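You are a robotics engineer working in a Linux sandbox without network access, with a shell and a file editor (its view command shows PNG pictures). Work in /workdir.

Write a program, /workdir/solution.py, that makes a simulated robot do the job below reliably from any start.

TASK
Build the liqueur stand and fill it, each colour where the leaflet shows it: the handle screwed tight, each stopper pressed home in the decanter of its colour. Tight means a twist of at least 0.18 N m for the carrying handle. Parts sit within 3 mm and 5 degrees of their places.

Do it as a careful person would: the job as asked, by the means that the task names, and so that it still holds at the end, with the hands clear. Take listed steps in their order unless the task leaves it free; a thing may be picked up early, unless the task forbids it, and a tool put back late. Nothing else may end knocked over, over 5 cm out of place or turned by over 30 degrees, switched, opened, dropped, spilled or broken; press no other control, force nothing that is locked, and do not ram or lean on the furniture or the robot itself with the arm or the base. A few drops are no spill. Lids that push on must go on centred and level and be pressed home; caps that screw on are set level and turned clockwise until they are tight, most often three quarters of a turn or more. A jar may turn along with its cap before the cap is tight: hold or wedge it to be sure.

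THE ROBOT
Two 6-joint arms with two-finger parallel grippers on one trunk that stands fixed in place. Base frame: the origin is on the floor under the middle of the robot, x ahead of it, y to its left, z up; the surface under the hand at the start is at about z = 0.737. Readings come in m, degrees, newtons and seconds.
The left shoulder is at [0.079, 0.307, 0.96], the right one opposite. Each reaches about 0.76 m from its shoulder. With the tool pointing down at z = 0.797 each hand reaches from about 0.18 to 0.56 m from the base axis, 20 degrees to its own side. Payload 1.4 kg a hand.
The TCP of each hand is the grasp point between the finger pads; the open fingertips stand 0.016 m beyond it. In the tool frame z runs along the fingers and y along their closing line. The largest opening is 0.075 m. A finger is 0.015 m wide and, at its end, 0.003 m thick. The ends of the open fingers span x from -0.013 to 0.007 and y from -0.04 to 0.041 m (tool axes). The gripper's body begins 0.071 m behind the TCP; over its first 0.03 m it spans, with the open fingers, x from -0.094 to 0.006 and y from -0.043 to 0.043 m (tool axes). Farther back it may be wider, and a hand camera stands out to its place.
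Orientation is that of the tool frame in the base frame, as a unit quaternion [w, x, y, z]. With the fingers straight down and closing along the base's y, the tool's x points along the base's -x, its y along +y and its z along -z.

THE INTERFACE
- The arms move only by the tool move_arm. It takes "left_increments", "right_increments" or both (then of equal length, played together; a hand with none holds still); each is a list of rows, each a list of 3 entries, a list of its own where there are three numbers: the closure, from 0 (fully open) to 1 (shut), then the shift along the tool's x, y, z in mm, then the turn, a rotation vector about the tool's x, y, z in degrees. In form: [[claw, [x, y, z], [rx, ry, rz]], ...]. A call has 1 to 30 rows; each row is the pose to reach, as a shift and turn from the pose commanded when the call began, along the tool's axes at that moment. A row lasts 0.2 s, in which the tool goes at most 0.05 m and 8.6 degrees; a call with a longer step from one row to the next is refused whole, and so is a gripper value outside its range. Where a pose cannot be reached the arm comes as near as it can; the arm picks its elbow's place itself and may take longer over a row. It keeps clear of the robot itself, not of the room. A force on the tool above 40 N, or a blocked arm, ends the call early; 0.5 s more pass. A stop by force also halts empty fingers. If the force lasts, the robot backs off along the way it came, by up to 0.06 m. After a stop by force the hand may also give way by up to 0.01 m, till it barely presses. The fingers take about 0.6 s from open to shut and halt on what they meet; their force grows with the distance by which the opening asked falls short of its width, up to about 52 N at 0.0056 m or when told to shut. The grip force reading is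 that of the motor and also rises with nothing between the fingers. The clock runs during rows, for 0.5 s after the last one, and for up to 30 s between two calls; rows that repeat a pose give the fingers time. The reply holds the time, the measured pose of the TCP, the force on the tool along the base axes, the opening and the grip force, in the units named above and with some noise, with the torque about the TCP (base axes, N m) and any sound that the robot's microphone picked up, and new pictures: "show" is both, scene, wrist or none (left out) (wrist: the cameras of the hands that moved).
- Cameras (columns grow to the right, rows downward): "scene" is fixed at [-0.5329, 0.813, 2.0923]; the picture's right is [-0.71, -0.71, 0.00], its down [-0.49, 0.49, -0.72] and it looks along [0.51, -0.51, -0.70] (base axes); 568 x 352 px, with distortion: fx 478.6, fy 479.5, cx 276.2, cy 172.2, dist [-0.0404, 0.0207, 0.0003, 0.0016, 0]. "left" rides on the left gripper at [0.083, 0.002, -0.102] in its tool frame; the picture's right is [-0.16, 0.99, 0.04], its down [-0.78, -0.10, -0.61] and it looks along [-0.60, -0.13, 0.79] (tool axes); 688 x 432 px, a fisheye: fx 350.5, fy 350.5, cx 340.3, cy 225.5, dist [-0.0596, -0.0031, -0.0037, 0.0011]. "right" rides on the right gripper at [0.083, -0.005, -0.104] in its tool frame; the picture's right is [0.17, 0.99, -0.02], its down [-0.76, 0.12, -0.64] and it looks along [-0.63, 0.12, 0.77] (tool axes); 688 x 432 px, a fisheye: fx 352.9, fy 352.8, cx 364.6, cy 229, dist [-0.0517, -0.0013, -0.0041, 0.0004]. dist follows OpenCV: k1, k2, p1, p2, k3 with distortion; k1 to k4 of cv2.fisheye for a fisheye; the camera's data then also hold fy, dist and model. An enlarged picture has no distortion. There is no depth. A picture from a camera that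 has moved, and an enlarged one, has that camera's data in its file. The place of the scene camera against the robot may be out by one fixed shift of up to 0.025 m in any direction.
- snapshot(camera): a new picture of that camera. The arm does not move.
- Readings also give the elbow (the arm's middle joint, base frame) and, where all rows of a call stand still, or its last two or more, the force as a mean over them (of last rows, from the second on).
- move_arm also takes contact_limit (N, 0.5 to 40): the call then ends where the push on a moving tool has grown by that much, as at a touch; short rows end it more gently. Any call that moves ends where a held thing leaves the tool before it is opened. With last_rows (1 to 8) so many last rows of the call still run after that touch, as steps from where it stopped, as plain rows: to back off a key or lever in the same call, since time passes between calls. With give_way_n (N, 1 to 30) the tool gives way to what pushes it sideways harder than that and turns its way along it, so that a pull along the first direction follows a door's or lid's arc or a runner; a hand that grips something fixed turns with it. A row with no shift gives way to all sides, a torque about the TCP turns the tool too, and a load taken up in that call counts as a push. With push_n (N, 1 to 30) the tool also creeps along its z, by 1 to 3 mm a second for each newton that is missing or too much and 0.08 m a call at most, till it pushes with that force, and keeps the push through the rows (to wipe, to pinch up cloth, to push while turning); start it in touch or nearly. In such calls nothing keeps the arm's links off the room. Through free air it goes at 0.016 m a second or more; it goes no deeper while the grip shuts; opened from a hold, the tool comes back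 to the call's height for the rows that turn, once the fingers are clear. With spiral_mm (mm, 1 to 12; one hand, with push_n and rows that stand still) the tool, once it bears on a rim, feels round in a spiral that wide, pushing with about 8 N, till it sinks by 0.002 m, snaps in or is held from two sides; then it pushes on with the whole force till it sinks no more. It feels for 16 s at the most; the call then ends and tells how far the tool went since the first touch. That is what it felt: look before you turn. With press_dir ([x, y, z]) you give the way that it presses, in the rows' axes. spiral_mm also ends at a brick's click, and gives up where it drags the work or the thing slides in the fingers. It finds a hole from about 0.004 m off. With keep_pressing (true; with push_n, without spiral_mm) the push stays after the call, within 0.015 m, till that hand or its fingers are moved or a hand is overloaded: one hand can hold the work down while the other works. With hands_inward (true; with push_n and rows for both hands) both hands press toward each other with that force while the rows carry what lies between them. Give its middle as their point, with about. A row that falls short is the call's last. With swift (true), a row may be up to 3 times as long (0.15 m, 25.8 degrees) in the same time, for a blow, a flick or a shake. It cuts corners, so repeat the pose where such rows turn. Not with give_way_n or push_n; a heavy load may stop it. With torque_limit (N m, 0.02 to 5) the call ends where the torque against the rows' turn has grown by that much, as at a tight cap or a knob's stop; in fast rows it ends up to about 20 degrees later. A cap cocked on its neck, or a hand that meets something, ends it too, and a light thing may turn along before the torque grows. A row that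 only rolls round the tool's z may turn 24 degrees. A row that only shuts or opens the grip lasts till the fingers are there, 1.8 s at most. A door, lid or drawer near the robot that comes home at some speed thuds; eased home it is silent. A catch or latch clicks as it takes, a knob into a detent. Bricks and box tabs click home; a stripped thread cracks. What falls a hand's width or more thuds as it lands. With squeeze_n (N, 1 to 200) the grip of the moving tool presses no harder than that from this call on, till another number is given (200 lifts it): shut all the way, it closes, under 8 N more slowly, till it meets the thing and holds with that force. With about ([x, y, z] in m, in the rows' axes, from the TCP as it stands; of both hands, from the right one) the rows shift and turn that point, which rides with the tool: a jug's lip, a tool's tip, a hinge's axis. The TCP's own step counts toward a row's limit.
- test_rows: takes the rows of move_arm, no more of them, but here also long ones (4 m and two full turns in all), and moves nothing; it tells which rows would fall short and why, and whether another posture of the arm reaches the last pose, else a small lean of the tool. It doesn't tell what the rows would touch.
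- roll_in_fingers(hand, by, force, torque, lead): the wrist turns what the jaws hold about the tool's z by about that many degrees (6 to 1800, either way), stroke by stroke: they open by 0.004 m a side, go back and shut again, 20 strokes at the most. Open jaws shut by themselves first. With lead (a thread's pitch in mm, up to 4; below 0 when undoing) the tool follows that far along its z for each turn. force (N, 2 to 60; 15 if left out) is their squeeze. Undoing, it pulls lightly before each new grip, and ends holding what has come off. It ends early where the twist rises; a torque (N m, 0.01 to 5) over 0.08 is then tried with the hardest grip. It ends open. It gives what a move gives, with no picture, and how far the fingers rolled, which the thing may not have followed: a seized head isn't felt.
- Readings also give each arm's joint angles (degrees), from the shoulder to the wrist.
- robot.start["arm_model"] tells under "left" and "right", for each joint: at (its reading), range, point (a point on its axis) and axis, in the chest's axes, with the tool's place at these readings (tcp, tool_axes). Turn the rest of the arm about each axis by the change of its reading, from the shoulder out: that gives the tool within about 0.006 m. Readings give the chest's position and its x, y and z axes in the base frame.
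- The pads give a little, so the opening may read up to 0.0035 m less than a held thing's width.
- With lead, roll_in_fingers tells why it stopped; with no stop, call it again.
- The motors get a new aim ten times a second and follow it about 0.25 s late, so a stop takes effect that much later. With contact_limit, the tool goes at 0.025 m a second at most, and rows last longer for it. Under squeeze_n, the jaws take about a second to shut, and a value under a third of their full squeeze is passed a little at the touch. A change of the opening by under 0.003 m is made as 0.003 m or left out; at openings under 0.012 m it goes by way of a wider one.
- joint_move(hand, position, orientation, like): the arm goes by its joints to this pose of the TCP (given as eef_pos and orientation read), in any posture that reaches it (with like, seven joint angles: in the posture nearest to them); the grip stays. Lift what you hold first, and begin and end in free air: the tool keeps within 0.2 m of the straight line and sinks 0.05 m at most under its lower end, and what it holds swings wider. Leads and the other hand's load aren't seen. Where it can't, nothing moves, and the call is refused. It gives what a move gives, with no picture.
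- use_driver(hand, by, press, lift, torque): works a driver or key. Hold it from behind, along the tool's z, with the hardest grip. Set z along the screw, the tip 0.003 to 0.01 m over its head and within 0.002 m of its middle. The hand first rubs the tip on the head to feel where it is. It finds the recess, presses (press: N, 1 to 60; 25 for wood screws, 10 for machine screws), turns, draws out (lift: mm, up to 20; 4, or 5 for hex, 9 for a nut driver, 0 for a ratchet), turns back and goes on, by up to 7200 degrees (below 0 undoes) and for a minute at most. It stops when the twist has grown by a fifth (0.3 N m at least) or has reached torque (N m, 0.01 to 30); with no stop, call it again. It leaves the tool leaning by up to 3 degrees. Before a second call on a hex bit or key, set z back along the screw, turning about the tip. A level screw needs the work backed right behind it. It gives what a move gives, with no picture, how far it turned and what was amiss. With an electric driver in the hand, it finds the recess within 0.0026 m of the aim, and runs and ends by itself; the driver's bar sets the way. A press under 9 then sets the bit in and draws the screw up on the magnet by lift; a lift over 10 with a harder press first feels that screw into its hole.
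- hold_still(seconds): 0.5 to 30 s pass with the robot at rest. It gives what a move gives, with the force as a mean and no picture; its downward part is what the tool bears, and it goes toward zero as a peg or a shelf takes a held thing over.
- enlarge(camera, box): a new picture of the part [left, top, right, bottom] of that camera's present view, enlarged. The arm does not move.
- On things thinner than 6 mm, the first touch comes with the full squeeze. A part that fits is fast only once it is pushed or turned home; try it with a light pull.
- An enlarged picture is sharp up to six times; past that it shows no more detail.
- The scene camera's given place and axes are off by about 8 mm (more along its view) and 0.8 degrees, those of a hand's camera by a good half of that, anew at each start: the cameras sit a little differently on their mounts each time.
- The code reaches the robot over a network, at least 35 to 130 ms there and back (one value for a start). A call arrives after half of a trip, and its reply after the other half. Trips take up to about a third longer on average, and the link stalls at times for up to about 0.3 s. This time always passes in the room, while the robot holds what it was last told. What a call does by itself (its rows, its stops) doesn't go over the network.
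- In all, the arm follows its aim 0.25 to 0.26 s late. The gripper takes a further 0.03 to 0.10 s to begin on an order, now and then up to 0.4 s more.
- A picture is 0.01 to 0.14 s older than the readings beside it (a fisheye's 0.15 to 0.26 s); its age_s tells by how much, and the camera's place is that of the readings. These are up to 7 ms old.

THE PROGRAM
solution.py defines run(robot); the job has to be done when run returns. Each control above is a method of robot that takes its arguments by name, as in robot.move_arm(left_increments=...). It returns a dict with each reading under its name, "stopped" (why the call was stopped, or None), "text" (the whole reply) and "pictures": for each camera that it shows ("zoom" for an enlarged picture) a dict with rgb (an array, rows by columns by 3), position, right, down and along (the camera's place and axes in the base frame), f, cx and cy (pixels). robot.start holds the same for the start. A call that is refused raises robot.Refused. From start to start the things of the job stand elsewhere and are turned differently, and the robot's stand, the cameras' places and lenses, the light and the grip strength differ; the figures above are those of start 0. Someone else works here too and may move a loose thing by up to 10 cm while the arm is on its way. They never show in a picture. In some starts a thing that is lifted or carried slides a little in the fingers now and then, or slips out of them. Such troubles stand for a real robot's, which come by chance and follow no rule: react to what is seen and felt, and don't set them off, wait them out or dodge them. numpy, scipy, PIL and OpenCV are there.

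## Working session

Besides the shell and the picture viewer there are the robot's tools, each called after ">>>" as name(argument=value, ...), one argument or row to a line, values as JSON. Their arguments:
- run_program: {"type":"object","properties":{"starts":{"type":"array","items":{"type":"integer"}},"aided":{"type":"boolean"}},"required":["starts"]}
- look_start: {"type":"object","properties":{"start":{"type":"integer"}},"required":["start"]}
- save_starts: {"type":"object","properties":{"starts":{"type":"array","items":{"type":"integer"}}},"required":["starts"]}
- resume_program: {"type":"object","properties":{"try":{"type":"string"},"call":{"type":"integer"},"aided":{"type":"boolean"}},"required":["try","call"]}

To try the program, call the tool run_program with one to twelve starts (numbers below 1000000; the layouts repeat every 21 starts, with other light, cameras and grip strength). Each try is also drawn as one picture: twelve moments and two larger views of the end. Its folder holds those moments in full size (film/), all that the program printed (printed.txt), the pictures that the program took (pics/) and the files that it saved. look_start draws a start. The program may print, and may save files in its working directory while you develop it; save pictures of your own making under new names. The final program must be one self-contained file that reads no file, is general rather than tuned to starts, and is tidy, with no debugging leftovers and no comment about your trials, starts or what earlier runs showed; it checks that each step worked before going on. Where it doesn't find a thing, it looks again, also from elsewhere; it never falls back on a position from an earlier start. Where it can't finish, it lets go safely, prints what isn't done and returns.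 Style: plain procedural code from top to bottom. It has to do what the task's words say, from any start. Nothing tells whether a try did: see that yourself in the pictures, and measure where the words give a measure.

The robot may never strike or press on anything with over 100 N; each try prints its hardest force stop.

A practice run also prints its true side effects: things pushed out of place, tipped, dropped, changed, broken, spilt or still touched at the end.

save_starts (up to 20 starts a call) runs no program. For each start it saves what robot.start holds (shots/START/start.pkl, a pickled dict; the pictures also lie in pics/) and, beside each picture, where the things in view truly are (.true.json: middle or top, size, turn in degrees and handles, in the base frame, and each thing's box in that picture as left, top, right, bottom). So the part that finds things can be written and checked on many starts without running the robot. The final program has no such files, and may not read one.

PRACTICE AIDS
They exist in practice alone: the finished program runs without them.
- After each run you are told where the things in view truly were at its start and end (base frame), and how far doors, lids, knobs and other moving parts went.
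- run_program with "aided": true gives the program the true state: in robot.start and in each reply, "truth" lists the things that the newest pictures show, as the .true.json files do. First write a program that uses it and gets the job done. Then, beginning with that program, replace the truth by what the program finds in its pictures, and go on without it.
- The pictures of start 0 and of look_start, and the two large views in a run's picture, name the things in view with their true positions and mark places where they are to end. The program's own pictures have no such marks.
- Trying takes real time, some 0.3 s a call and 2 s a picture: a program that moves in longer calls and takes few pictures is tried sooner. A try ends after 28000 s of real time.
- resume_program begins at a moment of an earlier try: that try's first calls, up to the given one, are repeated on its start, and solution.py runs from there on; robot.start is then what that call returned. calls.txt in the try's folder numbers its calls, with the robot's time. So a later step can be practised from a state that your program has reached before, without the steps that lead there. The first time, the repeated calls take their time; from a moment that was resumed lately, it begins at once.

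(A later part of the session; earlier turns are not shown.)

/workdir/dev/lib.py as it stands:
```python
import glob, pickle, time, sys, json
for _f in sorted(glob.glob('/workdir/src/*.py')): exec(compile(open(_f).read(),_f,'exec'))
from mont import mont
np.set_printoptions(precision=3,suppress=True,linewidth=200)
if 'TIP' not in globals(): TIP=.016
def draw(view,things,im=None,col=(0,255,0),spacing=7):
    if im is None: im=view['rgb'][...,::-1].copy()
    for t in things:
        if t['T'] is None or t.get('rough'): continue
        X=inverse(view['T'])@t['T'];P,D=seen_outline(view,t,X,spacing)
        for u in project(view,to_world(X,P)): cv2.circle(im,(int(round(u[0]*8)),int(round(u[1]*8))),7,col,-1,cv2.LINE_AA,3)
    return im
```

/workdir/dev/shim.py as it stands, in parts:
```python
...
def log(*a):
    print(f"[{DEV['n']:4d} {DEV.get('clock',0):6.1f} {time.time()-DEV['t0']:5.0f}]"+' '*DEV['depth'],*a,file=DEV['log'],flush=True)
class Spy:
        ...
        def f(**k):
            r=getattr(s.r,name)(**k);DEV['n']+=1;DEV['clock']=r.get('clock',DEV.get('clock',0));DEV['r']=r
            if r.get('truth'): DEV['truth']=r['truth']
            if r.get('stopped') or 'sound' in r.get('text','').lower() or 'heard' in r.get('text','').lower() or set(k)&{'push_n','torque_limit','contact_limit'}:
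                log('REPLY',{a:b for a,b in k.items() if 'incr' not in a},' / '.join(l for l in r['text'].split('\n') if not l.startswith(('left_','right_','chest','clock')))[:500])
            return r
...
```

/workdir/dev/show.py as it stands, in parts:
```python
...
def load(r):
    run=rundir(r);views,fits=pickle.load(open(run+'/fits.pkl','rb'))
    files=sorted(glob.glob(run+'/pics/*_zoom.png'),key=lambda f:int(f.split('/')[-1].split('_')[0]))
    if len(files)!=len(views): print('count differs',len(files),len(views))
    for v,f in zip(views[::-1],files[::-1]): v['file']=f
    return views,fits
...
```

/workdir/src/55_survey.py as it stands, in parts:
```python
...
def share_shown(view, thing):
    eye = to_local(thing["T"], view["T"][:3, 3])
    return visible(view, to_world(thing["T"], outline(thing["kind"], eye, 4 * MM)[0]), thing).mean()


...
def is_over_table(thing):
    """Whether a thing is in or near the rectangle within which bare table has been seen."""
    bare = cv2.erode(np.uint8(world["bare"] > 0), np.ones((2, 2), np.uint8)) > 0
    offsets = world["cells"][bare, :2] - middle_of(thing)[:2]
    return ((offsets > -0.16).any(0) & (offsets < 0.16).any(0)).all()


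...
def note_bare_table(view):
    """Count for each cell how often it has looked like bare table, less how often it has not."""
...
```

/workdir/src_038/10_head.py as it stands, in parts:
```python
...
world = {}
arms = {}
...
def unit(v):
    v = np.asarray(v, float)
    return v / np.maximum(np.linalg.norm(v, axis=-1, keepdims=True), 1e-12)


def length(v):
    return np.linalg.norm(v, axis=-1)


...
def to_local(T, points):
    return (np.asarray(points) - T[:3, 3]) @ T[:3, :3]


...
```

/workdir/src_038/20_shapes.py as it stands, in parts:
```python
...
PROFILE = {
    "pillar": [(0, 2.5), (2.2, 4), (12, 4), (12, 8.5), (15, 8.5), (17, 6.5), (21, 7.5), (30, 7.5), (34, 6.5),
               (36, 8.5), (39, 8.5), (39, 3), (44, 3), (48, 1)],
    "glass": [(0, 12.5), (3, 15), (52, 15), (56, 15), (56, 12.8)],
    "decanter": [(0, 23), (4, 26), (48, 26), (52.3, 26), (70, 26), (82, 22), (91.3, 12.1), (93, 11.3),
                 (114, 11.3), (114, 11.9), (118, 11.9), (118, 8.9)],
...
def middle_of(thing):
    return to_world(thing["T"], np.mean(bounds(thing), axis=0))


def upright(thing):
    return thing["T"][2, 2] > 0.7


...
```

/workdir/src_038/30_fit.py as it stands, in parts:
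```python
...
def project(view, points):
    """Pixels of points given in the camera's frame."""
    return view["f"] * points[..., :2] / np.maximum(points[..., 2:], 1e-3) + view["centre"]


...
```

```bash
cd /workdir; cat dev/mt.py; echo ------; cat dev/ms.py; echo ------; cat dev/cv.py; echo -----; cat src/50_find.py
```

```text
"""Replay the detector on the scans in which a shown thing was missed."""
from gv import *
import re,collections,lib
why=collections.Counter();ims=[]
for d in sorted(glob.glob('/workdir/runs/0*_start*')):
    if int(d.split('/')[-1][:3])<29 or not glob.glob(d+'/fits.pkl'): continue
    cks=sorted(glob.glob(d+'/ck_*.pkl'),key=lambda f:int(re.findall(r'\d+',f)[-1]))
    if not cks or 'CHECKPOINT bearings' not in open(d+'/log.txt').read(): continue
    w,a,n0=pickle.load(open(cks[0],'rb')); arms.update(a); views,fits=show.load(d); final=[t for t in w['things'] if 'colour' in t and t['kind'] in PROFILE]
    S=[v for v in views if v['by']=='scan' and v['n']<=n0]; world.update(w); world['bare']=0*w['bare']; world['templates']={}
    for v,nxt,nn in zip(S,[s['things'] for s in S[1:]]+[final],[s['n'] for s in S[1:]]+[n0+1]):
        v=dict(v,rgb=cv2.imread(v['file'])[...,::-1].copy(),cache={}); world['things']=v['things']; note_bare_table(v)
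        has=lambda L,t:any(o['kind']==t['kind'] and length(middle_of(o)-middle_of(t))<.02 for o in L)
        for t in final:
            world['things']=list(nxt)
            if has(nxt,t) or share_shown(v,t)<.8 or length(middle_of(t)-v['T'][:3,3])>.65: continue
            near=lambda g:length(middle_of(g)-middle_of(t))<.012 and upright(g)==upright(t)
            G=[g for _,g in guesses(v,t['kind'],middle_of(t),.3)[:10] if near(g)]
            m=max([(resting_fit(v,g,3*MM,flip=True) or {'match':0})['match'] for g in G],default=0)
            was=max([f['match'] for f in fits if f['n']==v['n'] and f['kind']==t['kind'] and near(f)],default=0)
            z=max([f['match'] for f in fits if v['n']<f['n']<nn and f['kind']==t['kind'] and near(f)],default=0)
            r='noguess' if not G else 'match' if m<.5 else 'table' if not is_over_table(t) else 'nowok' if was<.5 else 'nozoom' if not z else 'zoom' if z<.5 else 'tint'
            if has(v['things'],t): r='forgot '+r
            why[t['kind'],r,'old' if int(d.split('/')[-1][:3])<34 else 'new']+=1
            if r in('noguess','match'): ims.append((d,v['n'],t,list(nxt)))
for k in sorted(why): print(k,why[k])
pickle.dump(ims,open('/tmp/mt.pkl','wb'))
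------
"""Things that a survey scan showed and missed; would leftover tint flag them?"""
from gv import *
import re,collections
tot=collections.Counter();miss=collections.Counter();flag=collections.Counter();false=[];ims=[];nscans=[]
for d in sorted(glob.glob('/workdir/runs/0*_start*')):
    if int(d.split('/')[-1][:3])<29 or not glob.glob(d+'/fits.pkl'): continue
    cks=sorted(glob.glob(d+'/ck_*.pkl'),key=lambda f:int(re.findall(r'\d+',f)[-1]))
    if not cks or 'CHECKPOINT bearings' not in open(d+'/log.txt').read(): continue
    w,a,n0=pickle.load(open(cks[0],'rb')); arms.update(a); views,fits=show.load(d); final=[t for t in w['things'] if 'colour' in t]
    S=[v for v in views if v['by']=='scan' and v['n']<=n0]; world.update(w); world['bare']=0*w['bare']; nscans.append(len(S))
    for v,nxt in zip(S,[s['things'] for s in S[1:]]+[final]):
        v=dict(v,rgb=cv2.imread(v['file'])[...,::-1].copy(),cache={}); world['things']=v['things']; note_bare_table(v)
        has=lambda L,t:any(o['kind']==t['kind'] and length(middle_of(o)-middle_of(t))<.02 for o in L)
        todo=[t for t in final if not has(v['things'],t)]; world['things']=[t for t in nxt] if nxt is not final else w['things']
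        cells=world['cells'].reshape(-1,3); sight=v['T'][:3,3]-cells
        shown=visible(v,cells)&visible(v,cells+UP*.06)&(length(sight)<.65)&(unit(sight)[:,2]>.45)
        tints={t for s in missing() for t in STOCK[s][1]}
        if tints:
            patch=cells[:,None]+plane_grid((-.016,-.016),(.02,.02),.008,.015).reshape(-1,3)
            hint=(sample(unexplained(v,tints),project(v,to_local(v['T'],patch))).mean(1)>.1)&shown
            near=(cv2.blur(np.float32(world['bare']>0),(5,5))>.25).ravel()
            real=np.zeros(len(cells),bool)
            for t in todo: real|=(length((cells-middle_of(t))[:,:2])<(.08 if t['kind'] in PROFILE else .2))&(not has(nxt,t))
            false.append((shown.sum(),(hint&~real).sum(),(hint&near&~real).sum(),'wood' in tints))
        for t in todo:
            i=np.argmin(length((cells-middle_of(t))[:,:2]))
            if shown[i] or has(nxt,t):
                tot[t['kind']]+=1
                if not has(nxt,t):
                    miss[t['kind']]+=1; c=length((cells-middle_of(t))[:,:2])<.04; flag[t['kind']]+=bool(tints) and (hint&near&c).any()
                    q=to_local(v['T'],middle_of(t));u=project(v,q);g=60/((.07 if t['kind'] in PROFILE else .17)*v['f']/q[2])
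                    o=cv2.warpAffine(v['rgb'][...,::-1].copy(),np.array([[g,0,60-g*u[0]],[0,g,60-g*u[1]]]),(120,120))
                    m=max([f['match'] for f in fits if f['n']==v['n'] and f['kind']==t['kind'] and length(middle_of(f)-middle_of(t))<.015],default=0)
                    cv2.putText(o,f"{t['kind'][:3]} {share_shown(v,t):.1f} {m:.2f}",(2,12),0,.42,(0,0,255),1)
                    if share_shown(v,t)>.8: ims.append(o)
print({k:(tot[k],miss[k],int(flag[k])) for k in tot}); F=np.array(false); print('shown, false hints, near bare: with wood',F[F[:,3]==1].mean(0),'without',F[F[:,3]==0].mean(0)); print(np.sort(nscans),len(ims))
mont(ims[:60],'/workdir/v/a.png',12,1.0)
------
"""How often each thing's place is covered by the search when something stays missing (geometry only)."""
from fake import *
import lib,re
class F2(Fake):
    def enlarge(s,camera,box):
        L=arms[camera]['lens'];l,t,r,b=box;p=np.array([[l,(t+b)/2],[r,(t+b)/2],[(l+r)/2,t],[(l+r)/2,b]],float)
        u=cv2.fisheye.undistortPoints(p[None],np.array([[L['f'],0,L['cx']],[0,L['f'],L['cy']],[0,0,1.]]),np.array(L['dist'],float))[0]
        f=688/np.ptp(u,axis=0).max();T=s.T[camera]@arms[camera]['mount'];w,h=(np.ptp(u,axis=0)*f).astype(int)
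        return {'pictures':{'zoom':dict(rgb=np.zeros((h,w,3),np.uint8),f=f,cx=-u[:,0].min()*f,cy=-u[:,1].min()*f,position=T[:3,3],right=T[:3,0],down=T[:3,1],along=T[:3,2])}}
lib.discover=lambda *a:None;lib.loose_things=lambda:[];lib.missing=lambda:['glass'];_scan=lib.scan
for r in sys.argv[1:]:
    d='/workdir/runs/'+r.replace('_','_start');ck=sorted(glob.glob(d+'/ck_*.pkl'),key=lambda f:int(re.findall(r'\d+',f)[-1]))[0]
    w,a,n=pickle.load(open(ck,'rb'));st=pickle.load(open('/workdir/shots/0/start.pkl','rb'));wake_up(F2(st));world.update(w)
    for h in SIDE: arms[h]['white']=np.ones(3)
    world['things']+=[{"kind":"unknown","T":pose(),"rough":True,"box":[(near,-.9,0),(1.,.9,.74+high)]} for near,high in((.2,.13),(.7,.3))]
    world['unseen']=nearness(middle_of(known('base')[0]),.55);T=[t for t in world['things'] if 'colour' in t];seen=[]
    def scan(hand,middle,radius):
        lib.note_bare_table=lambda v:seen.append([share_shown(v,t)>.8 and abs(middle_of(t)-middle).max()<radius+.1 and length(middle_of(t)-v['T'][:3,3])<.65 for t in T]);_scan(hand,middle,radius)
    lib.scan=scan;take_stock(['glass']);c=np.cumsum(seen,0)
    print(r,len(seen),'least covered after 12/20/30/end',[np.sort(c[min(k,len(c))-1])[:3] for k in(12,20,30,99)])
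-----
# ---------------------------------------------------------------- finding things in a picture

# Hue and how far it may stray, in degrees, and the least saturation; and the same where a picture is overexposed.
TINTS = {"pink": (348, 24, 0.17), "blue": (200, 30, 0.2), "brass": (46, 15, 0.38), "wood": (36, 20, 0.2)}
PALE_TINTS = {"pink": (330, 34, 0.06), "blue": (200, 30, 0.12), "brass": (48, 17, 0.3), "wood": (42, 23, 0.14)}
OPALINE = ("pink", "blue")
# What is looked for, large things first: how many there are, and their tints.
STOCK = {"leaflet": (1, ("wood",)), "plate": (1, ("wood",)), "rack": (1, ("wood",)), "decanter": (2, OPALINE),
         "glass": (6, OPALINE), "handle": (1, ("brass",)), "stopper": (2, OPALINE), "pillar": (4, ("brass",))}
GOOD_MATCH = 0.5
# How far, in pixels, the steps of a fit seek for edges; in a sharp picture these series are tried in turn.
SHARP_REACHES = [(16, 9, 5, 3, 2, 2), (9, 5, 4, 3, 3, 2, 2, 2), (7, 4, 2, 2)]


def sort_of(thing):
    return thing["kind"].split()[-1]


def true_colours(view):
    """A picture without the colour of the light, and where it is overexposed. A full channel counts as the strongest."""
    if "colours" not in view["cache"]:
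        soft = cv2.GaussianBlur(view["rgb"].astype(np.float32), (0, 0), 1.0)
        even, full = soft / np.float32(arms[view["hand"]]["white"]), soft > 248
        view["cache"]["colours"] = np.where(full, even.max(2, keepdims=True), even), full.any(2)
    return view["cache"]["colours"]


def has_tint(view, tint):
    """Which pixels have that tint."""
    if tint not in view["cache"]:
        colours, overexposed = true_colours(view)
        hue, saturation, value = cv2.split(cv2.cvtColor(colours, cv2.COLOR_RGB2HSV))
        usual, pale = ((np.abs(wrap(hue - middle, 360)) < stray) & (saturation > least)
                       for middle, stray, least in (TINTS[tint], PALE_TINTS[tint]))
        view["cache"][tint] = np.uint8((usual & (value > 22)) | (pale & overexposed))
    return view["cache"][tint]


def probes(kind):
    """Points of a thing that show its tint from any side."""
    if kind in PROFILE:
        return np.outer([0.45, 0.3, 0.7], UP) * height_of(kind)
    spots = np.array([(28, 36), (-28, -36), (-92, 40), (92, -40), (92, 40), (-92, -40)])
    if kind == "leaflet":
        return on_plan(spots)
    return sized([(x, y, SLAB[kind][2]) for x, y in spots * ((1, 1) if kind == "plate" else (1.4, 0.15))])


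def silhouette(view, thing):
    X = inverse(view["T"]) @ thing["T"]
    points = to_world(X, outline(thing["kind"], inverse(X)[:3, 3], 4 * MM)[0])
    pixels = project(view, points[points[:, 2] > 0.03])
    mask = np.zeros(view["rgb"].shape[:2], np.uint8)
    return cv2.fillConvexPoly(mask, cv2.convexHull(pixels.astype(np.int32)), 1) if len(pixels) > 2 else mask


def tint_of(view, thing):
    """Which of its possible tints a thing shows most, and on what share of it."""
    inside = silhouette(view, thing)
    return max((np.sum(has_tint(view, tint) & inside) / (inside.sum() + 1), tint) for tint in STOCK[sort_of(thing)][1])[::-1]


def unexplained(view, tints):
    """The pixels of these tints that belong to no known thing."""
    left = 0
    for tint in tints:
        covered = np.zeros(view["rgb"].shape[:2], np.uint8)
        for thing in world["things"]:
            if not thing.get("rough") and (tint not in OPALINE or thing.get("colour") == tint or thing["kind"] == "leaflet"):
                covered |= silhouette(view, dict(thing, kind="post") if thing["kind"] == "base" else thing)
        left = left | (has_tint(view, tint) & (1 - cv2.dilate(covered, np.ones((7, 7), np.uint8))))
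    return cv2.dilate(cv2.erode(left, np.ones((2, 2), np.uint8)), np.ones((7, 7), np.uint8))


def ground(points):
    """The height of the table, or of the base or the plate, at these points."""
    heights = np.full(len(points), world["table"])
    for thing in world["things"]:
        if thing["kind"] in ("base", "plate") and "in hand" not in thing:
            a, b, c = sized(SLAB[thing["kind"]])
            inside = (np.abs(to_local(thing["T"], points)[:, :2]) < (a, b)).all(1)
            heights[inside] = np.maximum(heights[inside], thing["T"][2, 3] + c)
    return heights


def resting_poses(kind, lying, count):
    """Poses in which a thing rests on the plane z = 0, at so many turns about the vertical."""
    if lying:
        T = pose(UP * radius_of(kind), about(1, np.pi / 2))
    else:
        T = pose(UP * height_of("rest") * (kind == "plate"))
    T = shifted(T, -to_world(T, probes(kind)[0]) * [1, 1, 0])
    return pose(axes=about(2, np.arange(count) * 2 * np.pi / count)) @ T


def templates(kind):
    """A thing's outline from every ten degrees off its axis, as 64 points in random order."""
    if kind not in world["templates"]:
        eyes = 0.4 * about(1, np.linspace(2, 178, 19) * DEG * (kind in PROFILE)) @ UP
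        edges = [np.hstack(outline(kind, eye + probes(kind)[0], 2.5 * MM)) for eye in eyes]
        share = world["chance"].permutation(64) / 64
        world["templates"][kind] = np.float32([points[(share * len(points)).astype(int)] for points in edges])
    return world["templates"][kind]


def outline_support(view, kind, places, axes, count, shrink):
    """How well the first points of the outline lie on edges, for many poses in the camera's frame."""
    polar = np.zeros(len(places), int)
    if kind in PROFILE:
        sight, axis = unit(-places - axes @ probes(kind)[0]), axes[:, :, 2]
        polar = np.rint(np.arccos(np.clip((sight * axis).sum(1), -1, 1)) / (10 * DEG)).astype(int)
        across = unit(np.cross(axis, sight))
        axes = np.stack([np.cross(across, axis), across, axis], axis=2)
    edges, axes = templates(kind)[polar, :count], np.float32(np.swapaxes(axes, 1, 2))
    points, along = edges[..., :3] @ axes + np.float32(places[:, None]), edges[..., 3:] @ axes
    pixels = project(view, points)
    return np.where(in_picture(view, pixels), edge_support(view, pixels, np.cross(points, along), shrink), 0.12).mean(1)


def likely_poses(view, kind, lying, mask, middle, radius):
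    """The resting poses near a point at which a kind of thing has its tint and its edges, with their scores."""
    step = (3 if kind in PROFILE else 6) * MM
    cells = plane_grid(middle - radius, np.minimum(middle + radius, 1.2 if kind == "leaflet" else 0.92), step, 0).reshape(-1, 3)
    cells[:, 2] = ground(cells)
    cells = cells if kind in PROFILE else cells[cells[:, 2] == world["table"]]
    turns = resting_poses(kind, lying, 120 if kind not in PROFILE else int(height_of(kind) / 0.0017) if lying else 1)
    turns = turns[np.abs(yaw_of(turns) + np.pi / 2) < 0.7] if kind == "leaflet" else turns
    shrink = int(np.clip(0.6 * step * view["f"] / length(view["T"][:3, 3] - middle) + 0.5, 1, 8))
    flat = cv2.distanceTransform(np.uint8(edge_map(view, shrink).max(0) < 90), cv2.DIST_L2, 3)
    mask = mask & cv2.resize(np.uint8(flat < 14), mask.shape[::-1])

    def tinted(points):
        pixels = project(view, points)
        inside = in_picture(view, pixels) & (points[..., 2] > 0.03)
        columns, rows = np.moveaxis((pixels * inside[..., None]).astype(int), -1, 0)
        return inside & (mask[rows, columns] > 0), inside

    cells, turns = to_local(view["T"], cells), pose(axes=view["T"][:3, :3].T) @ turns
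    cells = cells[tinted(cells + to_world(turns[0], probes(kind)[0]))[0]][:8000]
    misses = np.zeros((len(cells), len(turns)), int)
    for probe in probes(kind)[1:]:
        good, inside = tinted(cells[:, None] + turns[:, :3, :3] @ probe + turns[:, :3, 3])
        misses += inside & ~good
    cell, which = np.nonzero(misses <= (kind not in PROFILE))
    for count, kept in ((6, 20000), (20, 2000), (64, 500)):
        score = outline_support(view, kind, cells[cell] + turns[which, :3, 3], turns[which, :3, :3], count, shrink)
        order = np.argsort(-score)[:kept]
        cell, which, score = cell[order], which[order], score[order]
    found = []
    while len(score) and score[0] > 0.26 and len(found) < (2 if kind in ("leaflet", "plate") else 8):
        found.append((score[0], {"kind": kind, "T": view["T"] @ shifted(turns[which[0]], cells[cell[0]])}))
        apart = length(cells[cell] - cells[cell[0]]) > 7 * step
        cell, which, score = cell[apart], which[apart], score[apart]
    return found


def level_axes(thing):
    """Upright axes whose x runs along a lying thing."""
    return about(2, np.arctan2(thing["T"][1, 2], thing["T"][0, 2]))


def best_fit(view, thing, spread, doubt, axes=np.eye(3), flip=False, shifts=None):
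    """Fit a thing from several first guesses: turned if eight-sided, end for end, or moved by each of the shifts."""
    if not view:
        return None
    before, fits = thing["T"], []
    starts = before @ pose(axes=about(2, DEG * np.array([0, 15, 30] if thing["kind"] in EIGHT_SIDED else [0])))
    if flip:
        starts = np.vstack([starts, starts @ pose(UP * height_of(thing["kind"]), about(0, np.pi))])
    if shifts is not None:
        starts = shifted(before, shifts)
    sharp = view["f"] / length(view["T"][:3, 3] - middle_of(thing)) > 2500
    for reaches in SHARP_REACHES if sharp else SHARP_REACHES[-1:]:
        for T in starts:
            found = fit(view, thing, spread, doubt, reaches, axes, T)
            fits.append(found and dict(found, match=found["match"] - 0.03 * (T[:3, 2] @ before[:3, 2] < 0)))
        if matches(best_of(fits), 0.62):
            break
    return best_of(fits)


def resting_fit(view, thing, doubt, flip=False):
    """Fit a thing that stands or lies; the more level the view, the more it may tell of the height."""
    twist = (0.3, 0.3, 15) if upright(thing) else (15, 0.4, 10)
    level = 1 - abs(unit(view["T"][:3, 3] - middle_of(thing))[2]) if view else 0
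    spread = twist + (doubt / MM, doubt / MM, 1 + 0.6 * doubt / MM * level ** 2)
    return best_fit(view, thing, spread, doubt, level_axes(thing), flip and not upright(thing))


def slab_fit(view, part, doubt):
    """Fit the base or the plate. From close by only a good guess leads to it, so other depths and heights are tried."""
    spread, best = (0.2, 0.2, 0.4 * doubt / MM, doubt / MM, doubt / MM, 1.2), None
    for height in np.array([0, 2.5, -2.5, 5, -5, 8, -8]) * MM:
        if not view or matches(best, 0.6) or abs(height) > 1.3 * doubt:
            break
        depths = np.outer([0, -doubt, doubt], unit((view["fingers"][0]["T"] - view["T"])[:3, 3]))
        found = best_fit(view, part, spread, doubt, shifts=depths + UP * height)
        if not best or (matches(found, best["match"] + 0.05) and found["count"] > 150):
            best = found
    return best


def guesses(view, sort, middle, radius):
    """Things of one sort that a picture seems to show besides the known ones, the likeliest first."""
    mask = unexplained(view, STOCK[sort][1])
    ways = [(sort, False)] + [(sort, True)] * (sort in PROFILE) + [("tipped rack", False)] * (sort == "rack")
    found = [entry for kind, lying in ways for entry in likely_poses(view, kind, lying, mask, middle, radius)]
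    return sorted(found, key=lambda entry: -entry[0])
```

```bash
cd /workdir; cat src/10_head.py src/90_run.py; cat dev/xb.py; cat mk.sh 2>/dev/null || cat dev/mk.sh
```

```text
"""Build the liqueur stand and fill it as its leaflet shows.

The hand cameras first calibrate both arms on the stand's base. Each part is then found by
matching its outline, measured again in the fingers, and led into its place by sight.
Poses are 4 x 4 matrices; lengths are in metres unless a name or a comment says otherwise.
"""
import itertools

import cv2
import numpy as np
from scipy.sparse.csgraph import dijkstra
from scipy.spatial.distance import cdist
from scipy.spatial.transform import Rotation

MM = 0.001
DEG = np.pi / 180
UP = np.array([0.0, 0.0, 1.0])
SIDE = {"left": 1, "right": -1}
OTHER = {"left": "right", "right": "left"}
TABLE_HEIGHT = 0.74

# What is known of the room and of each arm; run() fills both.
world = {}
arms = {}


# ---------------------------------------------------------------- poses

def unit(v):
    v = np.asarray(v, float)
    return v / np.maximum(np.linalg.norm(v, axis=-1, keepdims=True), 1e-12)


def length(v):
    return np.linalg.norm(v, axis=-1)


def turn(vector):
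    """The rotation matrices of rotation vectors."""
    angle = length(vector)[..., None, None]
    cross = np.cross(np.eye(3), unit(vector)[..., None, :])
    return np.eye(3) + np.sin(angle) * cross + (1 - np.cos(angle)) * cross @ cross


def turn_vector(matrix):
    return Rotation.from_matrix(np.array(matrix).reshape(-1, 3, 3)).as_rotvec().reshape(matrix.shape[:-1])


def about(axis, angle):
    """Rotations about the x, y or z axis (0, 1, 2), for one angle or an array of them."""
    angle = np.asarray(angle, float)
    out = np.zeros(angle.shape + (3, 3))
    i, j = (axis + 1) % 3, (axis + 2) % 3
    out[..., axis, axis] = 1
    out[..., i, i] = out[..., j, j] = np.cos(angle)
    out[..., j, i] = np.sin(angle)
    out[..., i, j] = -out[..., j, i]
    return out


def pose(position=(0, 0, 0), axes=np.eye(3)):
    position = np.asarray(position, float)
    out = np.zeros(np.broadcast_shapes(position.shape[:-1], axes.shape[:-2]) + (4, 4))
    out[..., :3, :3] = axes
    out[..., :3, 3] = position
    out[..., 3, 3] = 1
    return out


def rotate(axes, v):
    return (axes @ np.asarray(v, float)[..., None])[..., 0]


def inverse(T):
    axes = np.swapaxes(T[..., :3, :3], -1, -2)
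    return pose(-rotate(axes, T[..., :3, 3]), axes)


def nudge(x):
    """The pose made of a rotation vector and a shift."""
    return pose(x[..., 3:], turn(x[..., :3]))


def as_nudge(T):
    return np.concatenate([turn_vector(T[..., :3, :3]), T[..., :3, 3]], axis=-1)


def shifted(T, shift):
    return pose(T[..., :3, 3] + shift, T[..., :3, :3])


def to_world(T, points):
    return np.asarray(points) @ T[:3, :3].T + T[:3, 3]


def to_local(T, points):
    return (np.asarray(points) - T[:3, 3]) @ T[:3, :3]


def align(a, b):
    """The least rotation that takes direction a to direction b."""
    axis = np.cross(a, b)
    return turn(unit(axis) * np.arctan2(length(axis), np.dot(a, b)))


def between(A, B, share):
    share = np.asarray(share, float)[..., None]
    spin = turn_vector(A[:3, :3].T @ B[:3, :3])
    return pose(A[:3, 3] + share * (B[:3, 3] - A[:3, 3]), A[:3, :3] @ turn(share * spin))


def yaw_of(T):
    return np.arctan2(T[..., 1, 0], T[..., 0, 0])


def wrap(angle, period=2 * np.pi):
    return (angle + period / 2) % period - period / 2


# ---------------------------------------------------------------- the job

def hole(host, spot, seat, entry, colour=None, proud=0.0):
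    """A place, from the heights in mm at which a thing is seated and at which it enters; it may stay a little proud."""
    return {"host": host, "at": pose(sized([*spot, seat])), "depth": float(sized(entry - seat)), "colour": colour, "proud": proud * MM}


def get_bearings():
    """Calibrate the arms, find all things and read the leaflet. Returns the base and the plan."""
    world["things"] = [{"kind": "unknown", "T": pose(), "rough": True, "box": [(near, -0.9, 0), (1.0, 0.9, TABLE_HEIGHT + high)]}
                       for near, high in ((0.2, 0.13), (0.7, 0.3))]
    base, hand = find_base()
    if not (base and calibrate(hand, base) and calibrate(OTHER[hand], base)):
        return None, None
    base["mounted"] = True
    world["things"].append(base)
    world["cells"] = plane_grid((0.2, -0.85), (0.92, 0.95), 0.03, world["table"])
    world.update(unseen=nearness(middle_of(base), 0.55), bare=np.zeros(world["cells"].shape[:2]))
    if not take_stock(set(STOCK) - {"rack"}):
        return base, None
    world["things"] = [thing for thing in world["things"] if thing["kind"] != "unknown"]
    return base, find_front(base) and known("leaflet")[0]["plan"]


def fill(kind, places):
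    """Put a thing into each of the places; those still empty can serve as stops. Tells whether that worked."""
    places = easiest_order(kind, places)
    return all(bring(kind, place, places[i + 1:]) for i, place in enumerate(places))


def lay_plate(base):
    """Lay the plate on the pillars and turn the stand by it as need be. Returns the plate once it lies flat, or None."""
    for _ in range(3):
        plate = bring("plate", hole(base, (0, 0), 49.5, 66.8))
        if not plate:
            break
        # The plate is alike at both ends; the plan's spots go by the base's label, so it takes the base's front.
        plate["T"] = pose_of(plate["place"])
        make_handy(plate)
        if plate["mounted"]:
            return plate
    return None


def build():
    """Go through the leaflet's steps. Returns the first one that could not be done, or None."""
    base, plan = get_bearings()
    if not plan:
        return "finding the parts and reading the leaflet"
    make_handy(base)

    if not fill("pillar", [hole(base, corner, 10.3, 22.3) for corner in CORNERS]):
        return "setting the pillars into the base"
    make_handy(base)

    plate = lay_plate(base)
    if not plate:
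        return "laying the plate on the pillars"

    if not fasten_handle(hole(plate, (0, 0), 8.5, 17.3, proud=2)):
        return "screwing the handle tight"

    for kind, row in (("glass", BACK_ROW), ("glass", FRONT_ROW), ("decanter", MIDDLE_ROW)):
        if not fill(kind, [hole(plate, spot, -27.2, 5, plan[spot]) for spot in row]):
            return f"putting each {kind} in its place"

    necks = [hole(decanter, (0, 0), 103, 118, decanter["colour"], proud=1.5) for decanter in known("decanter") if decanter.get("mounted")]
    pressed = [press_home(neck) for neck in easiest_order("stopper", necks)]
    if not all(pressed):
        return "pressing the stoppers home"
    return None


def withdraw():
    """Put down whatever is still held and take both hands clear."""
    for hand in list(SIDE) * 2:
        set_aside(hand)
        park(hand)


def run(robot):
    wake_up(robot)
    try:
        undone = build()
    except robot.Refused as refusal:
        undone = f"the step in which the robot refused a call ({refusal})"
    withdraw()
    print(f"Not done: {undone}, and all that follows it." if undone else "The stand is built and filled.")
def main(robot):
    wake_up(robot);base,plan=get_bearings();inventory();log(plan,'missing',missing(),world['scale'],world['table']);checkpoint('bearings');print('missing',missing(),'calls',DEV['n'])
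#!/bin/sh
cd /workdir; cat src/*.py dev/shim.py "$@" > solution.py; python3 -m py_compile solution.py && wc -l solution.py
```

```bash
cd /workdir; cat dev/shim.py; cat dev/gv.py; grep -n "def look" -A28 src/*.py | head -120; grep -n "def unhidden" -A30 src/*.py
```

```text
# ======== dev instrumentation
import time, pickle, os, sys, traceback
np.set_printoptions(precision=2,suppress=True,linewidth=220)
DEV={'clock':0,'n':0,'t0':time.time(),'fits':[],'views':[],'log':open('log.txt','w'),'depth':0}
def log(*a):
    print(f"[{DEV['n']:4d} {DEV.get('clock',0):6.1f} {time.time()-DEV['t0']:5.0f}]"+' '*DEV['depth'],*a,file=DEV['log'],flush=True)
class Spy:
    def __init__(s,robot): s.r=robot;s.start=robot.start;s.Refused=robot.Refused
    def __getattr__(s,name):
        def f(**k):
            r=getattr(s.r,name)(**k);DEV['n']+=1;DEV['clock']=r.get('clock',DEV.get('clock',0));DEV['r']=r
            if r.get('truth'): DEV['truth']=r['truth']
            if r.get('stopped') or 'sound' in r.get('text','').lower() or 'heard' in r.get('text','').lower() or set(k)&{'push_n','torque_limit','contact_limit'}:
                log('REPLY',{a:b for a,b in k.items() if 'incr' not in a},' / '.join(l for l in r['text'].split('\n') if not l.startswith(('left_','right_','chest','clock')))[:500])
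            return r
        return f
def _short(x):
    if isinstance(x,dict): return x.get('kind','view' if 'rgb' in x else 'dict')+(str(x.get('colour') or '')) if 'count' not in x else f"match {x['match']:.2f}/{x['count']}"
    if isinstance(x,np.ndarray): return str(x[:3,3]*1000) if x.shape==(4,4) else str(x) if x.size<8 else f'arr{x.shape}'
    if isinstance(x,float): return f'{x:.4g}'
    if isinstance(x,(list,tuple)): return '('+','.join(_short(y) for y in x[:8])+')'
    return str(x)[:60]
def trace(*names):
    for name in names:
        if name not in globals(): continue
        def w(*a,_f=globals()[name],_n=name,**k):
            log('>',_n,*map(_short,a));DEV['depth']+=1;t=time.process_time()
            try: r=_f(*a,**k)
            finally: DEV['depth']-=1
            log('<',_n,_short(r),f'cpu {time.process_time()-t:.1f}');return r
        globals()[name]=w
_look,_fit,_glide,_adjust=look,fit,glide,adjust_arms
def bare(t): return {k:v for k,v in t.items() if k in('kind','T','box','rough','colour','opening','mounted')}
def look(hand,*a,**k):
    v=_look(hand,*a,**k)
    if v: v['n']=DEV['n'];DEV['views'].append(dict({k:x for k,x in v.items() if k not in('rgb','cache')},by=sys._getframe(1).f_code.co_name,scale=world['scale'],table=world['table'],things=[bare(t) for t in world['things']]))
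    return v
def fit(view,thing,*a,**k):
    f=_fit(view,thing,*a,**k)
    if f:
        fr=sys._getframe(1)
        while fr.f_code.co_name in('best_fit','close_fit','slab_fit','resting_fit','<genexpr>','<listcomp>','w','best_of'): fr=fr.f_back
        c=f['centre'];d=((f['T']@c)[:3,3]-(thing['T']@c)[:3,3])*1000
        DEV['fits'].append(dict(n=view['n'],kind=thing['kind'],T0=thing['T'],T=f['T'],X=f['X'],match=f['match'],by=fr.f_code.co_name,pix=project(view,to_world(f['X'],seen_outline(view,thing,f['X'],7)[0])).astype(np.float32)))
        if DEV.get('fitlog',1) and fr.f_code.co_name not in('scan','discover'): log('  fit',fr.f_code.co_name,thing['kind'],f"{f['match']:.2f}/{f['count']}",'d',d,'axis',np.degrees(f['T'][:3,2]),'foot',(f['T'][:3,3]-[0,0,world['table']])*1000)
    return f
def glide(hand,T,*a,**k):
    T0=tool_pose(hand);r=_glide(hand,T,*a,**k);N=tool_pose(hand)
    log('  glide',hand[0],(T[:3,3]-T0[:3,3])*1000,'miss',(N[:3,3]-T[:3,3])*1000,np.degrees(turn_vector(N[:3,:3]@T[:3,:3].T)),'F',arms[hand]['force'],arms[hand]['torque'],'w',round(arms[hand]['width']*1000,1),r or '')
    return r
def adjust_arms():
    m=_adjust();log('  adjust',m[-12:].round(1),round(world['scale']*244,1),round(world['table'],4));return m
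def checkpoint(name):
    w={k:v for k,v in world.items() if k not in('robot','views')}
    pickle.dump((w,{h:{k:v for k,v in a.items() if k!='lens'}|{'lens':dict(a['lens'],rgb=np.zeros((432,688,0)))} for h,a in arms.items()},DEV['n']),open(f"ck_{DEV['n']}.pkl",'wb'));log('CHECKPOINT',name,DEV['n'])
def restore(robot,path):
    w,a,n=pickle.load(open(path,'rb'));world.update({'failures':[]}|w,robot=robot);arms.update(a);DEV['n']=n
def finish():
    pickle.dump((DEV['views'],DEV['fits']),open('fits.pkl','wb'));log('END cpu',time.process_time())
def truth_things(tr,base):
    out=[]
    for t in tr:
        k=t['name'].split()[-1];th={'kind':k};a=np.radians(t['yaw'])
        if k in SLAB: th['T']=pose([*t['centre'][:2],t['foot_top_z'][0]],about(2,a))
        elif t['tilt']<45: th['T']=pose([*t['centre'][:2],t['foot_top_z'][0]])
        else:
            R=about(2,a+(np.pi if k=='stopper' else 0))@about(1,np.pi/2);th['T']=pose([*t['centre'][:2],t['foot_top_z'][0]+radius_of(k)],R)@pose((0,0,-height_of(k)/2))
        out.append(th)
    B=[t for t in out if t['kind']=='base'][0]['T'];C=pose(base['T'][:3,3],about(2,wrap(yaw_of(base['T'])-yaw_of(B),np.pi)*.3))@pose(-B[:3,3])
    return [dict(t,T=C@t['T']) for t in out if t['kind']!='base']
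def inventory():
    for t in world['things']: log('  have',t['kind'],t.get('colour'),middle_of(t)*1000,'up' if upright(t) else 'lying',round(t.get('match',0),2))
_plan=plan_move
def plan_move(*a):
    t=time.process_time();m=_plan(*a)
    m=dict({'to':a[1]},**m)
    log('PLAN',a[0][0]['kind'],round(m['cost'],2),m.get('hand'),'direct' if m['to'] is a[1] else 'RELAY '+m['to']['host']['kind'],_short(m.get('tool')),m['tool'][:3,2] if 'tool' in m else '','to',_short(pose_of(m['to'])),f'cpu {time.process_time()-t:.0f}');return m
_carry=carry_out
def carry_out(m):
    checkpoint('move '+m['thing']['kind']);log('MOVE',m['thing']['kind'],round(m['cost'],2),m['hand'],m['to']['host']['kind'] if 'to' in m else f"SHOVE {m['push']*1000}",_short(m['tool']),m['tool'][:3,2],m['tool'][:3,1],'grip',_short(m.get('T')),round(m['opening']*1000));return _carry(m)
trace('find_base','calibrate','pick','lead_in','sits_in','forget','take_stock','scan','read_plan','find_front','set_aside','bring','screw_in','press_home','make_room','fetch_early','handy_pose','sink','find_stand_again','push_down')
_travel=travel
def travel(h,q):
    t=time.process_time();r=_travel(h,q)
    if not r or time.process_time()-t>5: log('  TRAVEL',h,r,f'cpu {time.process_time()-t:.0f}')
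    return r
_run=run
def run(robot):
    try: main(Spy(robot))
    except Exception: log(traceback.format_exc());print('CRASH',traceback.format_exc().strip().split('\n')[-1])
    finally: finish()
from lib import *
import lib,show
_c={}
def getview(r,n):
    if r not in _c: _c[r]=show.load(r)
    views,fits=_c[r]
    v=dict([v for v in views if v['n']==n][0]);v['rgb']=cv2.imread(v['file'])[...,::-1].copy();v['cache']={}
    world.update(scale=v['scale'],table=v['table'],things=[dict(t) for t in v['things']])
    F=[f for f in fits if f['n']==n]
    return v,F
def thing_for(f):
    c=[t for t in world['things'] if t['kind']==f['kind']]
    t=min(c,key=lambda t:length(middle_of(t)-middle_of(dict(t,T=f['T0'])))) if c else None
    if t is None or length(middle_of(t)-middle_of(dict(t,T=f['T0'])))>.02: t={'kind':f['kind']}
    t['T']=f['T0'];return t
src/40_move.py:129:def look(hand, points, margin=0.01, widest=1.0):
src/40_move.py-130-    """An enlarged picture of the surroundings of some points, or None if they are out of view."""
src/40_move.py-131-    arm, lens = arms[hand], arms[hand]["lens"]
src/40_move.py-132-    around = np.reshape(points, (-1, 1, 3)) + margin * np.vstack([np.eye(3), -np.eye(3)])
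src/40_move.py-133-    local = to_local(tool_pose(hand) @ camera_mount(hand), around.reshape(-1, 3))
src/40_move.py-134-    angle = np.minimum(np.arctan2(length(local[:, :2]), local[:, 2]), widest)
src/40_move.py-135-    radius = lens["f"] * angle * np.polyval([*lens["dist"][::-1], 1], angle ** 2)
src/40_move.py-136-    pixels = unit(local[:, :2]) * radius[:, None] + [lens["cx"], lens["cy"]]
src/40_move.py-137-    middle, half = (pixels.max(0) + pixels.min(0)) / 2, np.maximum(np.ptp(pixels, axis=0) / 2, 55)
src/40_move.py-138-    box = np.clip([middle - half, middle + half], 0, lens["rgb"].shape[1::-1]).astype(int)
src/40_move.py-139-    if np.ptp(box, axis=0).min() < 30:
src/40_move.py-140-        return None
src/40_move.py-141-    picture = world["robot"].enlarge(camera=hand, box=box.ravel().tolist())["pictures"]["zoom"]
src/40_move.py-142-    q = solve_joints(inverse(SHOULDER[hand]) @ picture_pose(picture) @ inverse(arm["mount"]))
src/40_move.py-143-    return place_view({"rgb": picture["rgb"], "f": picture["f"], "centre": np.array([picture["cx"], picture["cy"]]),
src/40_move.py-144-                       "hand": hand, "q": q, "drift": arm["drift"], "width": arm["width"], "cache": {}})
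src/40_move.py-145-
src/40_move.py-146-
src/40_move.py-147-def place_view(view):
src/40_move.py-148-    """Work out where camera and fingers were for a picture, by what is now known of the arm."""
src/40_move.py-149-    tool = true_frames(view["hand"], arms[view["hand"]]["errors"], view["q"], view["drift"])[-1]
src/40_move.py-150-    view.update(T=tool @ camera_mount(view["hand"]), fingers=[{"kind": "fingers", "T": tool, "opening": view["width"]}])
src/40_move.py-151-    return view
src/40_move.py-152-
src/40_move.py-153-
src/40_move.py:154:def look_at(hand, thing, margin=0.01, widest=1.0):
src/40_move.py-155-    return look(hand, corners_of(thing), margin, widest)
src/40_move.py-156-
src/40_move.py-157-
src/40_move.py-158-def viewpoints(hand, point, radius, count=50000):
src/40_move.py-159-    """Random postures whose camera shows a ball round the point beside the fingers; and the cameras' places."""
src/40_move.py-160-    q = world["chance"].uniform(JOINT_RANGE[0] + 5 * DEG, JOINT_RANGE[1] - 5 * DEG, (count, 6))
src/40_move.py-161-    x, y, _ = to_local(SHOULDER[hand], point)
src/40_move.py-162-    q[:, 0] = np.arctan2(y, x) + q[:, 0] * 0.5
src/40_move.py-163-    q[:, 1] = world["chance"].uniform(0, 115 * DEG, count) - q[:, 2] - q[:, 3]
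src/40_move.py-164-    q = q[leeway(q) > 5 * DEG]
src/40_move.py-165-    tool = tool_at(hand, q)
src/40_move.py-166-    eye = camera_mount(hand)[:3, 3]
src/40_move.py-167-    sight = rotate(np.swapaxes(tool[:, :3, :3], 1, 2), point - tool[:, :3, 3]) - eye
src/40_move.py-168-    size = np.arctan2(radius, length(sight))
src/40_move.py-169-    shows = ((np.abs(np.arctan2(-sight[:, 0], sight[:, 2]) - 17 * DEG) < np.maximum(14 * DEG - size, 4 * DEG))
src/40_move.py-170-             & (np.abs(np.arcsin(unit(sight)[:, 1])) < np.maximum(34 * DEG - size, 10 * DEG)))
src/40_move.py-171-    q, tool = q[shows], tool[shows]
src/40_move.py-172-    free = room_around(hand, q) > 0.025
src/40_move.py-173-    return q[free], tool[free, :3, 3] + tool[free, :3, :3] @ eye
src/40_move.py-174-
src/40_move.py-175-
src/40_move.py-176-def park(hand):
src/40_move.py-177-    """Fold the arm away on its own side."""
src/40_move.py-178-    goal = DEG * np.array([38 * SIDE[hand], -22, 8, 72, 0, 0])
src/40_move.py-179-    return effort(goal - arms[hand]["q"]) < 0.05 or travel(hand, goal)
src/40_move.py-180-
src/40_move.py-181-
src/30_fit.py:27:def unhidden(view, points, skip=None):
src/30_fit.py-28-    """Which points (camera frame) are hidden neither by the fingers nor by another known thing."""
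src/30_fit.py-29-    free = np.ones(len(points), bool)
src/30_fit.py-30-    for thing in view["fingers"] + world["things"]:
src/30_fit.py-31-        if thing is not skip and thing["T"] is not None and not thing.get("rough"):
src/30_fit.py-32-            local = inverse(thing["T"]) @ view["T"]
src/30_fit.py-33-            margin = 0.8 * MM if thing["kind"] == "fingers" or thing["kind"] in PROFILE else -MM
src/30_fit.py-34-            free[free] = ~hides(thing, local[:3, 3], to_world(local, points[free]), margin)
src/30_fit.py-35-    return free
src/30_fit.py-36-
src/30_fit.py-37-
src/30_fit.py-38-def seen_outline(view, thing, X, spacing):
src/30_fit.py-39-    """The edge points of a thing at pose X in the camera's frame that this picture can show."""
src/30_fit.py-40-    eye = inverse(X)[:3, 3]
src/30_fit.py-41-    pixel = max(to_world(X, np.mean(bounds(thing), axis=0))[2], 0.08) / view["f"]
src/30_fit.py-42-    points, along = outline(thing["kind"], eye, min(spacing * pixel, 5 * MM), pixel)
src/30_fit.py-43-    placed = to_world(X, points)
src/30_fit.py-44-    keep = in_picture(view, project(view, placed), 5) & (placed[:, 2] > 0.02)
src/30_fit.py-45-    keep[keep] = unhidden(view, placed[keep], thing)
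src/30_fit.py-46-    return points[keep], along[keep]
src/30_fit.py-47-
src/30_fit.py-48-
src/30_fit.py-49-def pixels_and_normals(view, X, points, along):
src/30_fit.py-50-    pixels = project(view, to_world(X, points))
src/30_fit.py-51-    tangent = unit(project(view, to_world(X, points + 1e-4 * along)) - pixels)
src/30_fit.py-52-    return pixels, tangent[:, ::-1] * [1, -1]
src/30_fit.py-53-
src/30_fit.py-54-
src/30_fit.py-55-def edge_profiles(view, pixels, normals, reach):
src/30_fit.py-56-    """Edge strength across each outline point; edges that run another way count less."""
src/30_fit.py-57-    blur = 0.8 if reach < 5 else 1.4 if reach < 14 else 2.5
```

```bash
cd /workdir/dev; cat > mu.py <<'EOF'
from gv import *
import re,collections,lib
out=[];ims=[]
for d in sorted(glob.glob('/workdir/runs/0*_start*')):
    if int(d.split('/')[-1][:3])<34 or not glob.glob(d+'/fits.pkl'): continue
    cks=sorted(glob.glob(d+'/ck_*.pkl'),key=lambda f:int(re.findall(r'\d+',f)[-1]))
    if not cks or 'CHECKPOINT bearings' not in open(d+'/log.txt').read(): continue
    w,a,n0=pickle.load(open(cks[0],'rb')); arms.update(a); views,fits=show.load(d); final=[t for t in w['things'] if 'colour' in t and t['kind'] in PROFILE]
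    S=[v for v in views if v['by']=='scan' and v['n']<=n0]; world.update(w); world['bare']=0*w['bare']; world['templates']={}
    for v,nxt,nn in zip(S,[s['things'] for s in S[1:]]+[final],[s['n'] for s in S[1:]]+[n0+1]):
        v=dict(v,rgb=cv2.imread(v['file'])[...,::-1].copy(),cache={}); world['things']=v['things']; note_bare_table(v)
        has=lambda L,t:any(o['kind']==t['kind'] and length(middle_of(o)-middle_of(t))<.02 for o in L)
        for t in final:
            world['things']=list(nxt)
            if has(nxt,t) or share_shown(v,t)<.8 or length(middle_of(t)-v['T'][:3,3])>.65: continue
            near=lambda g:length(middle_of(g)-middle_of(t))<.012 and upright(g)==upright(t)
            was=max([f['match'] for f in fits if f['n']==v['n'] and f['kind']==t['kind'] and near(f)],default=0)
            z=max([f['match'] for f in fits if v['n']<f['n']<nn and f['kind']==t['kind'] and near(f)],default=0)
            if was>.5 and not z:
                zs=[(f['n'],f['kind'],upright(f),round(f['match'],2),int(1000*length(middle_of(f)-middle_of(t)))) for f in fits if v['n']<f['n']<nn and length(middle_of(f)-middle_of(t))<.08]
                print(d[-12:],v['n'],nn,t['kind'],upright(t),round(was,2),(middle_of(t)*1000).astype(int),is_over_table(t),sorted(set(zs))[:4])
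EOF
timeout 500 python3 mu.py | cut -c1-260
```

```text
034_start317 63 73 stopper False 0.84 [439 -24 757] True []
034_start319 54 61 pillar True 0.68 [484 107 769] True []
034_start319 61 68 glass True 0.74 [ 710 -494  772] True []
034_start319 68 75 glass True 0.75 [ 437 -190  773] True []
034_start321 56 64 stopper False 0.72 [380 -57 753] True [(59, 'glass', np.True_, 0.92, 72)]
034_start321 64 73 stopper False 0.77 [380 -57 753] True []
034_start324 66 76 pillar True 0.81 [369  12 763] True []
034_start325 65 72 pillar True 0.8 [539 230 760] True []
034_start326 68 76 pillar True 0.73 [292 492 761] True [(72, 'pillar', np.True_, 0.75, 50)]
034_start327 88 91 decanter True 0.82 [ 548 -401  804] True []
034_start332 53 65 glass True 0.71 [ 564 -158  760] True []
034_start332 65 72 glass True 0.91 [459 -88 760] True []
037_start337 56 67 glass True 0.9 [355 -68 772] True []
037_start337 56 67 glass True 0.85 [342   5 771] True []
037_start344 56 69 stopper False 0.78 [482  86 759] True []
037_start352 59 72 pillar True 0.69 [377  45 763] True [(69, 'pillar', np.True_, 0.79, 55)]
037_start352 83 88 glass True 0.87 [ 493 -516  767] True []
037_start353 57 68 glass True 0.88 [460 -90 760] True [(60, 'glass', np.True_, 0.84, 57)]
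037_start353 57 68 glass True 0.78 [ 567 -158  760] True []
037_start353 57 68 glass True 0.72 [ 668 -249  761] True []
038_start360 54 64 decanter True 0.94 [571  72 806] True [(61, 'pillar', np.True_, 0.76, 67)]
038_start360 54 64 stopper False 0.79 [314  -4 761] True [(59, 'pillar', np.True_, 0.81, 74), (60, 'pillar', np.True_, 0.82, 47)]
038_start370 52 59 glass True 0.78 [ 605 -134  776] True []
044_start444 59 69 pillar True 0.77 [516  55 771] True []
044_start444 69 76 pillar True 0.61 [516  55 771] True [(72, 'stopper', np.False_, 0.16, 64), (72, 'stopper', np.False_, 0.18, 63), (72, 'stopper', np.False_, 0.22, 64), (72, 'stopper', np.False_, 0.77, 65)]
044_start444 69 76 decanter True 0.86 [569  74 806] True [(72, 'stopper', np.False_, 0.16, 79), (72, 'stopper', np.False_, 0.18, 79), (72, 'stopper', np.False_, 0.22, 79)]
044_start458 52 62 decanter True 0.87 [ 671 -163  789] True []
044_start458 75 79 decanter True 0.82 [ 671 -163  789] True []
044_start458 103 106 decanter True 0.83 [ 671 -163  789] True []
```

```bash
cd /workdir/dev; python3 - <<'EOF'
s=open('mu.py').read()
s=s.replace("sorted(set(zs))[:4])","project(v,to_local(v['T'],middle_of(t))).astype(int),v['rgb'].shape[:2],fish(v,t))")
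s=s.replace("out=[];ims=[]","""def fish(v,t):
    lens=arms[v['hand']]['lens'];local=to_local(v['T'],middle_of(t));angle=np.arctan2(length(local[:2]),local[2])
    return (unit(local[:2])*lens['f']*angle*np.polyval([*lens['dist'][::-1],1],angle**2)+[lens['cx'],lens['cy']]).astype(int)
""")
open('mu.py','w').write(s)
EOF
timeout 500 python3 mu.py | cut -c1-260
```

```text
034_start317 63 73 stopper False 0.84 [439 -24 757] True [277 108] (688, 688) [223 -29]
034_start319 54 61 pillar True 0.68 [484 107 769] True [452  78] (688, 688) [345 -45]
034_start319 61 68 glass True 0.74 [ 710 -494  772] True [359  50] (688, 688) [328 -54]
034_start319 68 75 glass True 0.75 [ 437 -190  773] True [55 67] (688, 688) [231 -34]
034_start321 56 64 stopper False 0.72 [380 -57 753] True [155  76] (688, 688) [264 -33]
034_start321 64 73 stopper False 0.77 [380 -57 753] True [257  40] (688, 688) [336 -45]
034_start324 66 76 pillar True 0.81 [369  12 763] True [333  68] (688, 688) [351 -45]
034_start325 65 72 pillar True 0.8 [539 230 760] True [629  85] (688, 688) [454 -36]
034_start326 68 76 pillar True 0.73 [292 492 761] True [201  98] (688, 688) [369 -31]
034_start327 88 91 decanter True 0.82 [ 548 -401  804] True [436  77] (688, 688) [447 -37]
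034_start332 53 65 glass True 0.71 [ 564 -158  760] True [172  45] (688, 688) [347 -65]
034_start332 65 72 glass True 0.91 [459 -88 760] True [408 143] (688, 688) [285 -30]
037_start337 56 67 glass True 0.9 [355 -68 772] True [106  83] (688, 688) [311 -74]
037_start337 56 67 glass True 0.85 [342   5 771] True [197  44] (688, 688) [369 -86]
037_start344 56 69 stopper False 0.78 [482  86 759] True [533  78] (688, 688) [379 -39]
037_start352 59 72 pillar True 0.69 [377  45 763] True [146  70] (688, 688) [274 -33]
037_start352 83 88 glass True 0.87 [ 493 -516  767] True [119  71] (688, 688) [283 -65]
037_start353 57 68 glass True 0.88 [460 -90 760] True [405  63] (688, 688) [497 -51]
037_start353 57 68 glass True 0.78 [ 567 -158  760] True [190 101] (688, 688) [375 -63]
037_start353 57 68 glass True 0.72 [ 668 -249  761] True [48 86] (688, 688) [279 -68]
038_start360 54 64 decanter True 0.94 [571  72 806] True [580  56] (688, 688) [458 -20]
038_start360 54 64 stopper False 0.79 [314  -4 761] True [112  28] (688, 688) [220 -27]
038_start370 52 59 glass True 0.78 [ 605 -134  776] True [100 184] (688, 688) [342 -35]
044_start444 59 69 pillar True 0.77 [516  55 771] True [374  84] (688, 688) [288 -35]
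044_start444 69 76 pillar True 0.61 [516  55 771] True [236 143] (688, 688) [400 -25]
044_start444 69 76 decanter True 0.86 [569  74 806] True [150 135] (688, 688) [345 -31]
044_start458 52 62 decanter True 0.87 [ 671 -163  789] True [ 63 141] (688, 688) [259 -34]
044_start458 75 79 decanter True 0.82 [ 671 -163  789] True [204  97] (688, 688) [242 -47]
044_start458 103 106 decanter True 0.83 [ 671 -163  789] True [155 113] (688, 688) [267 -54]
```

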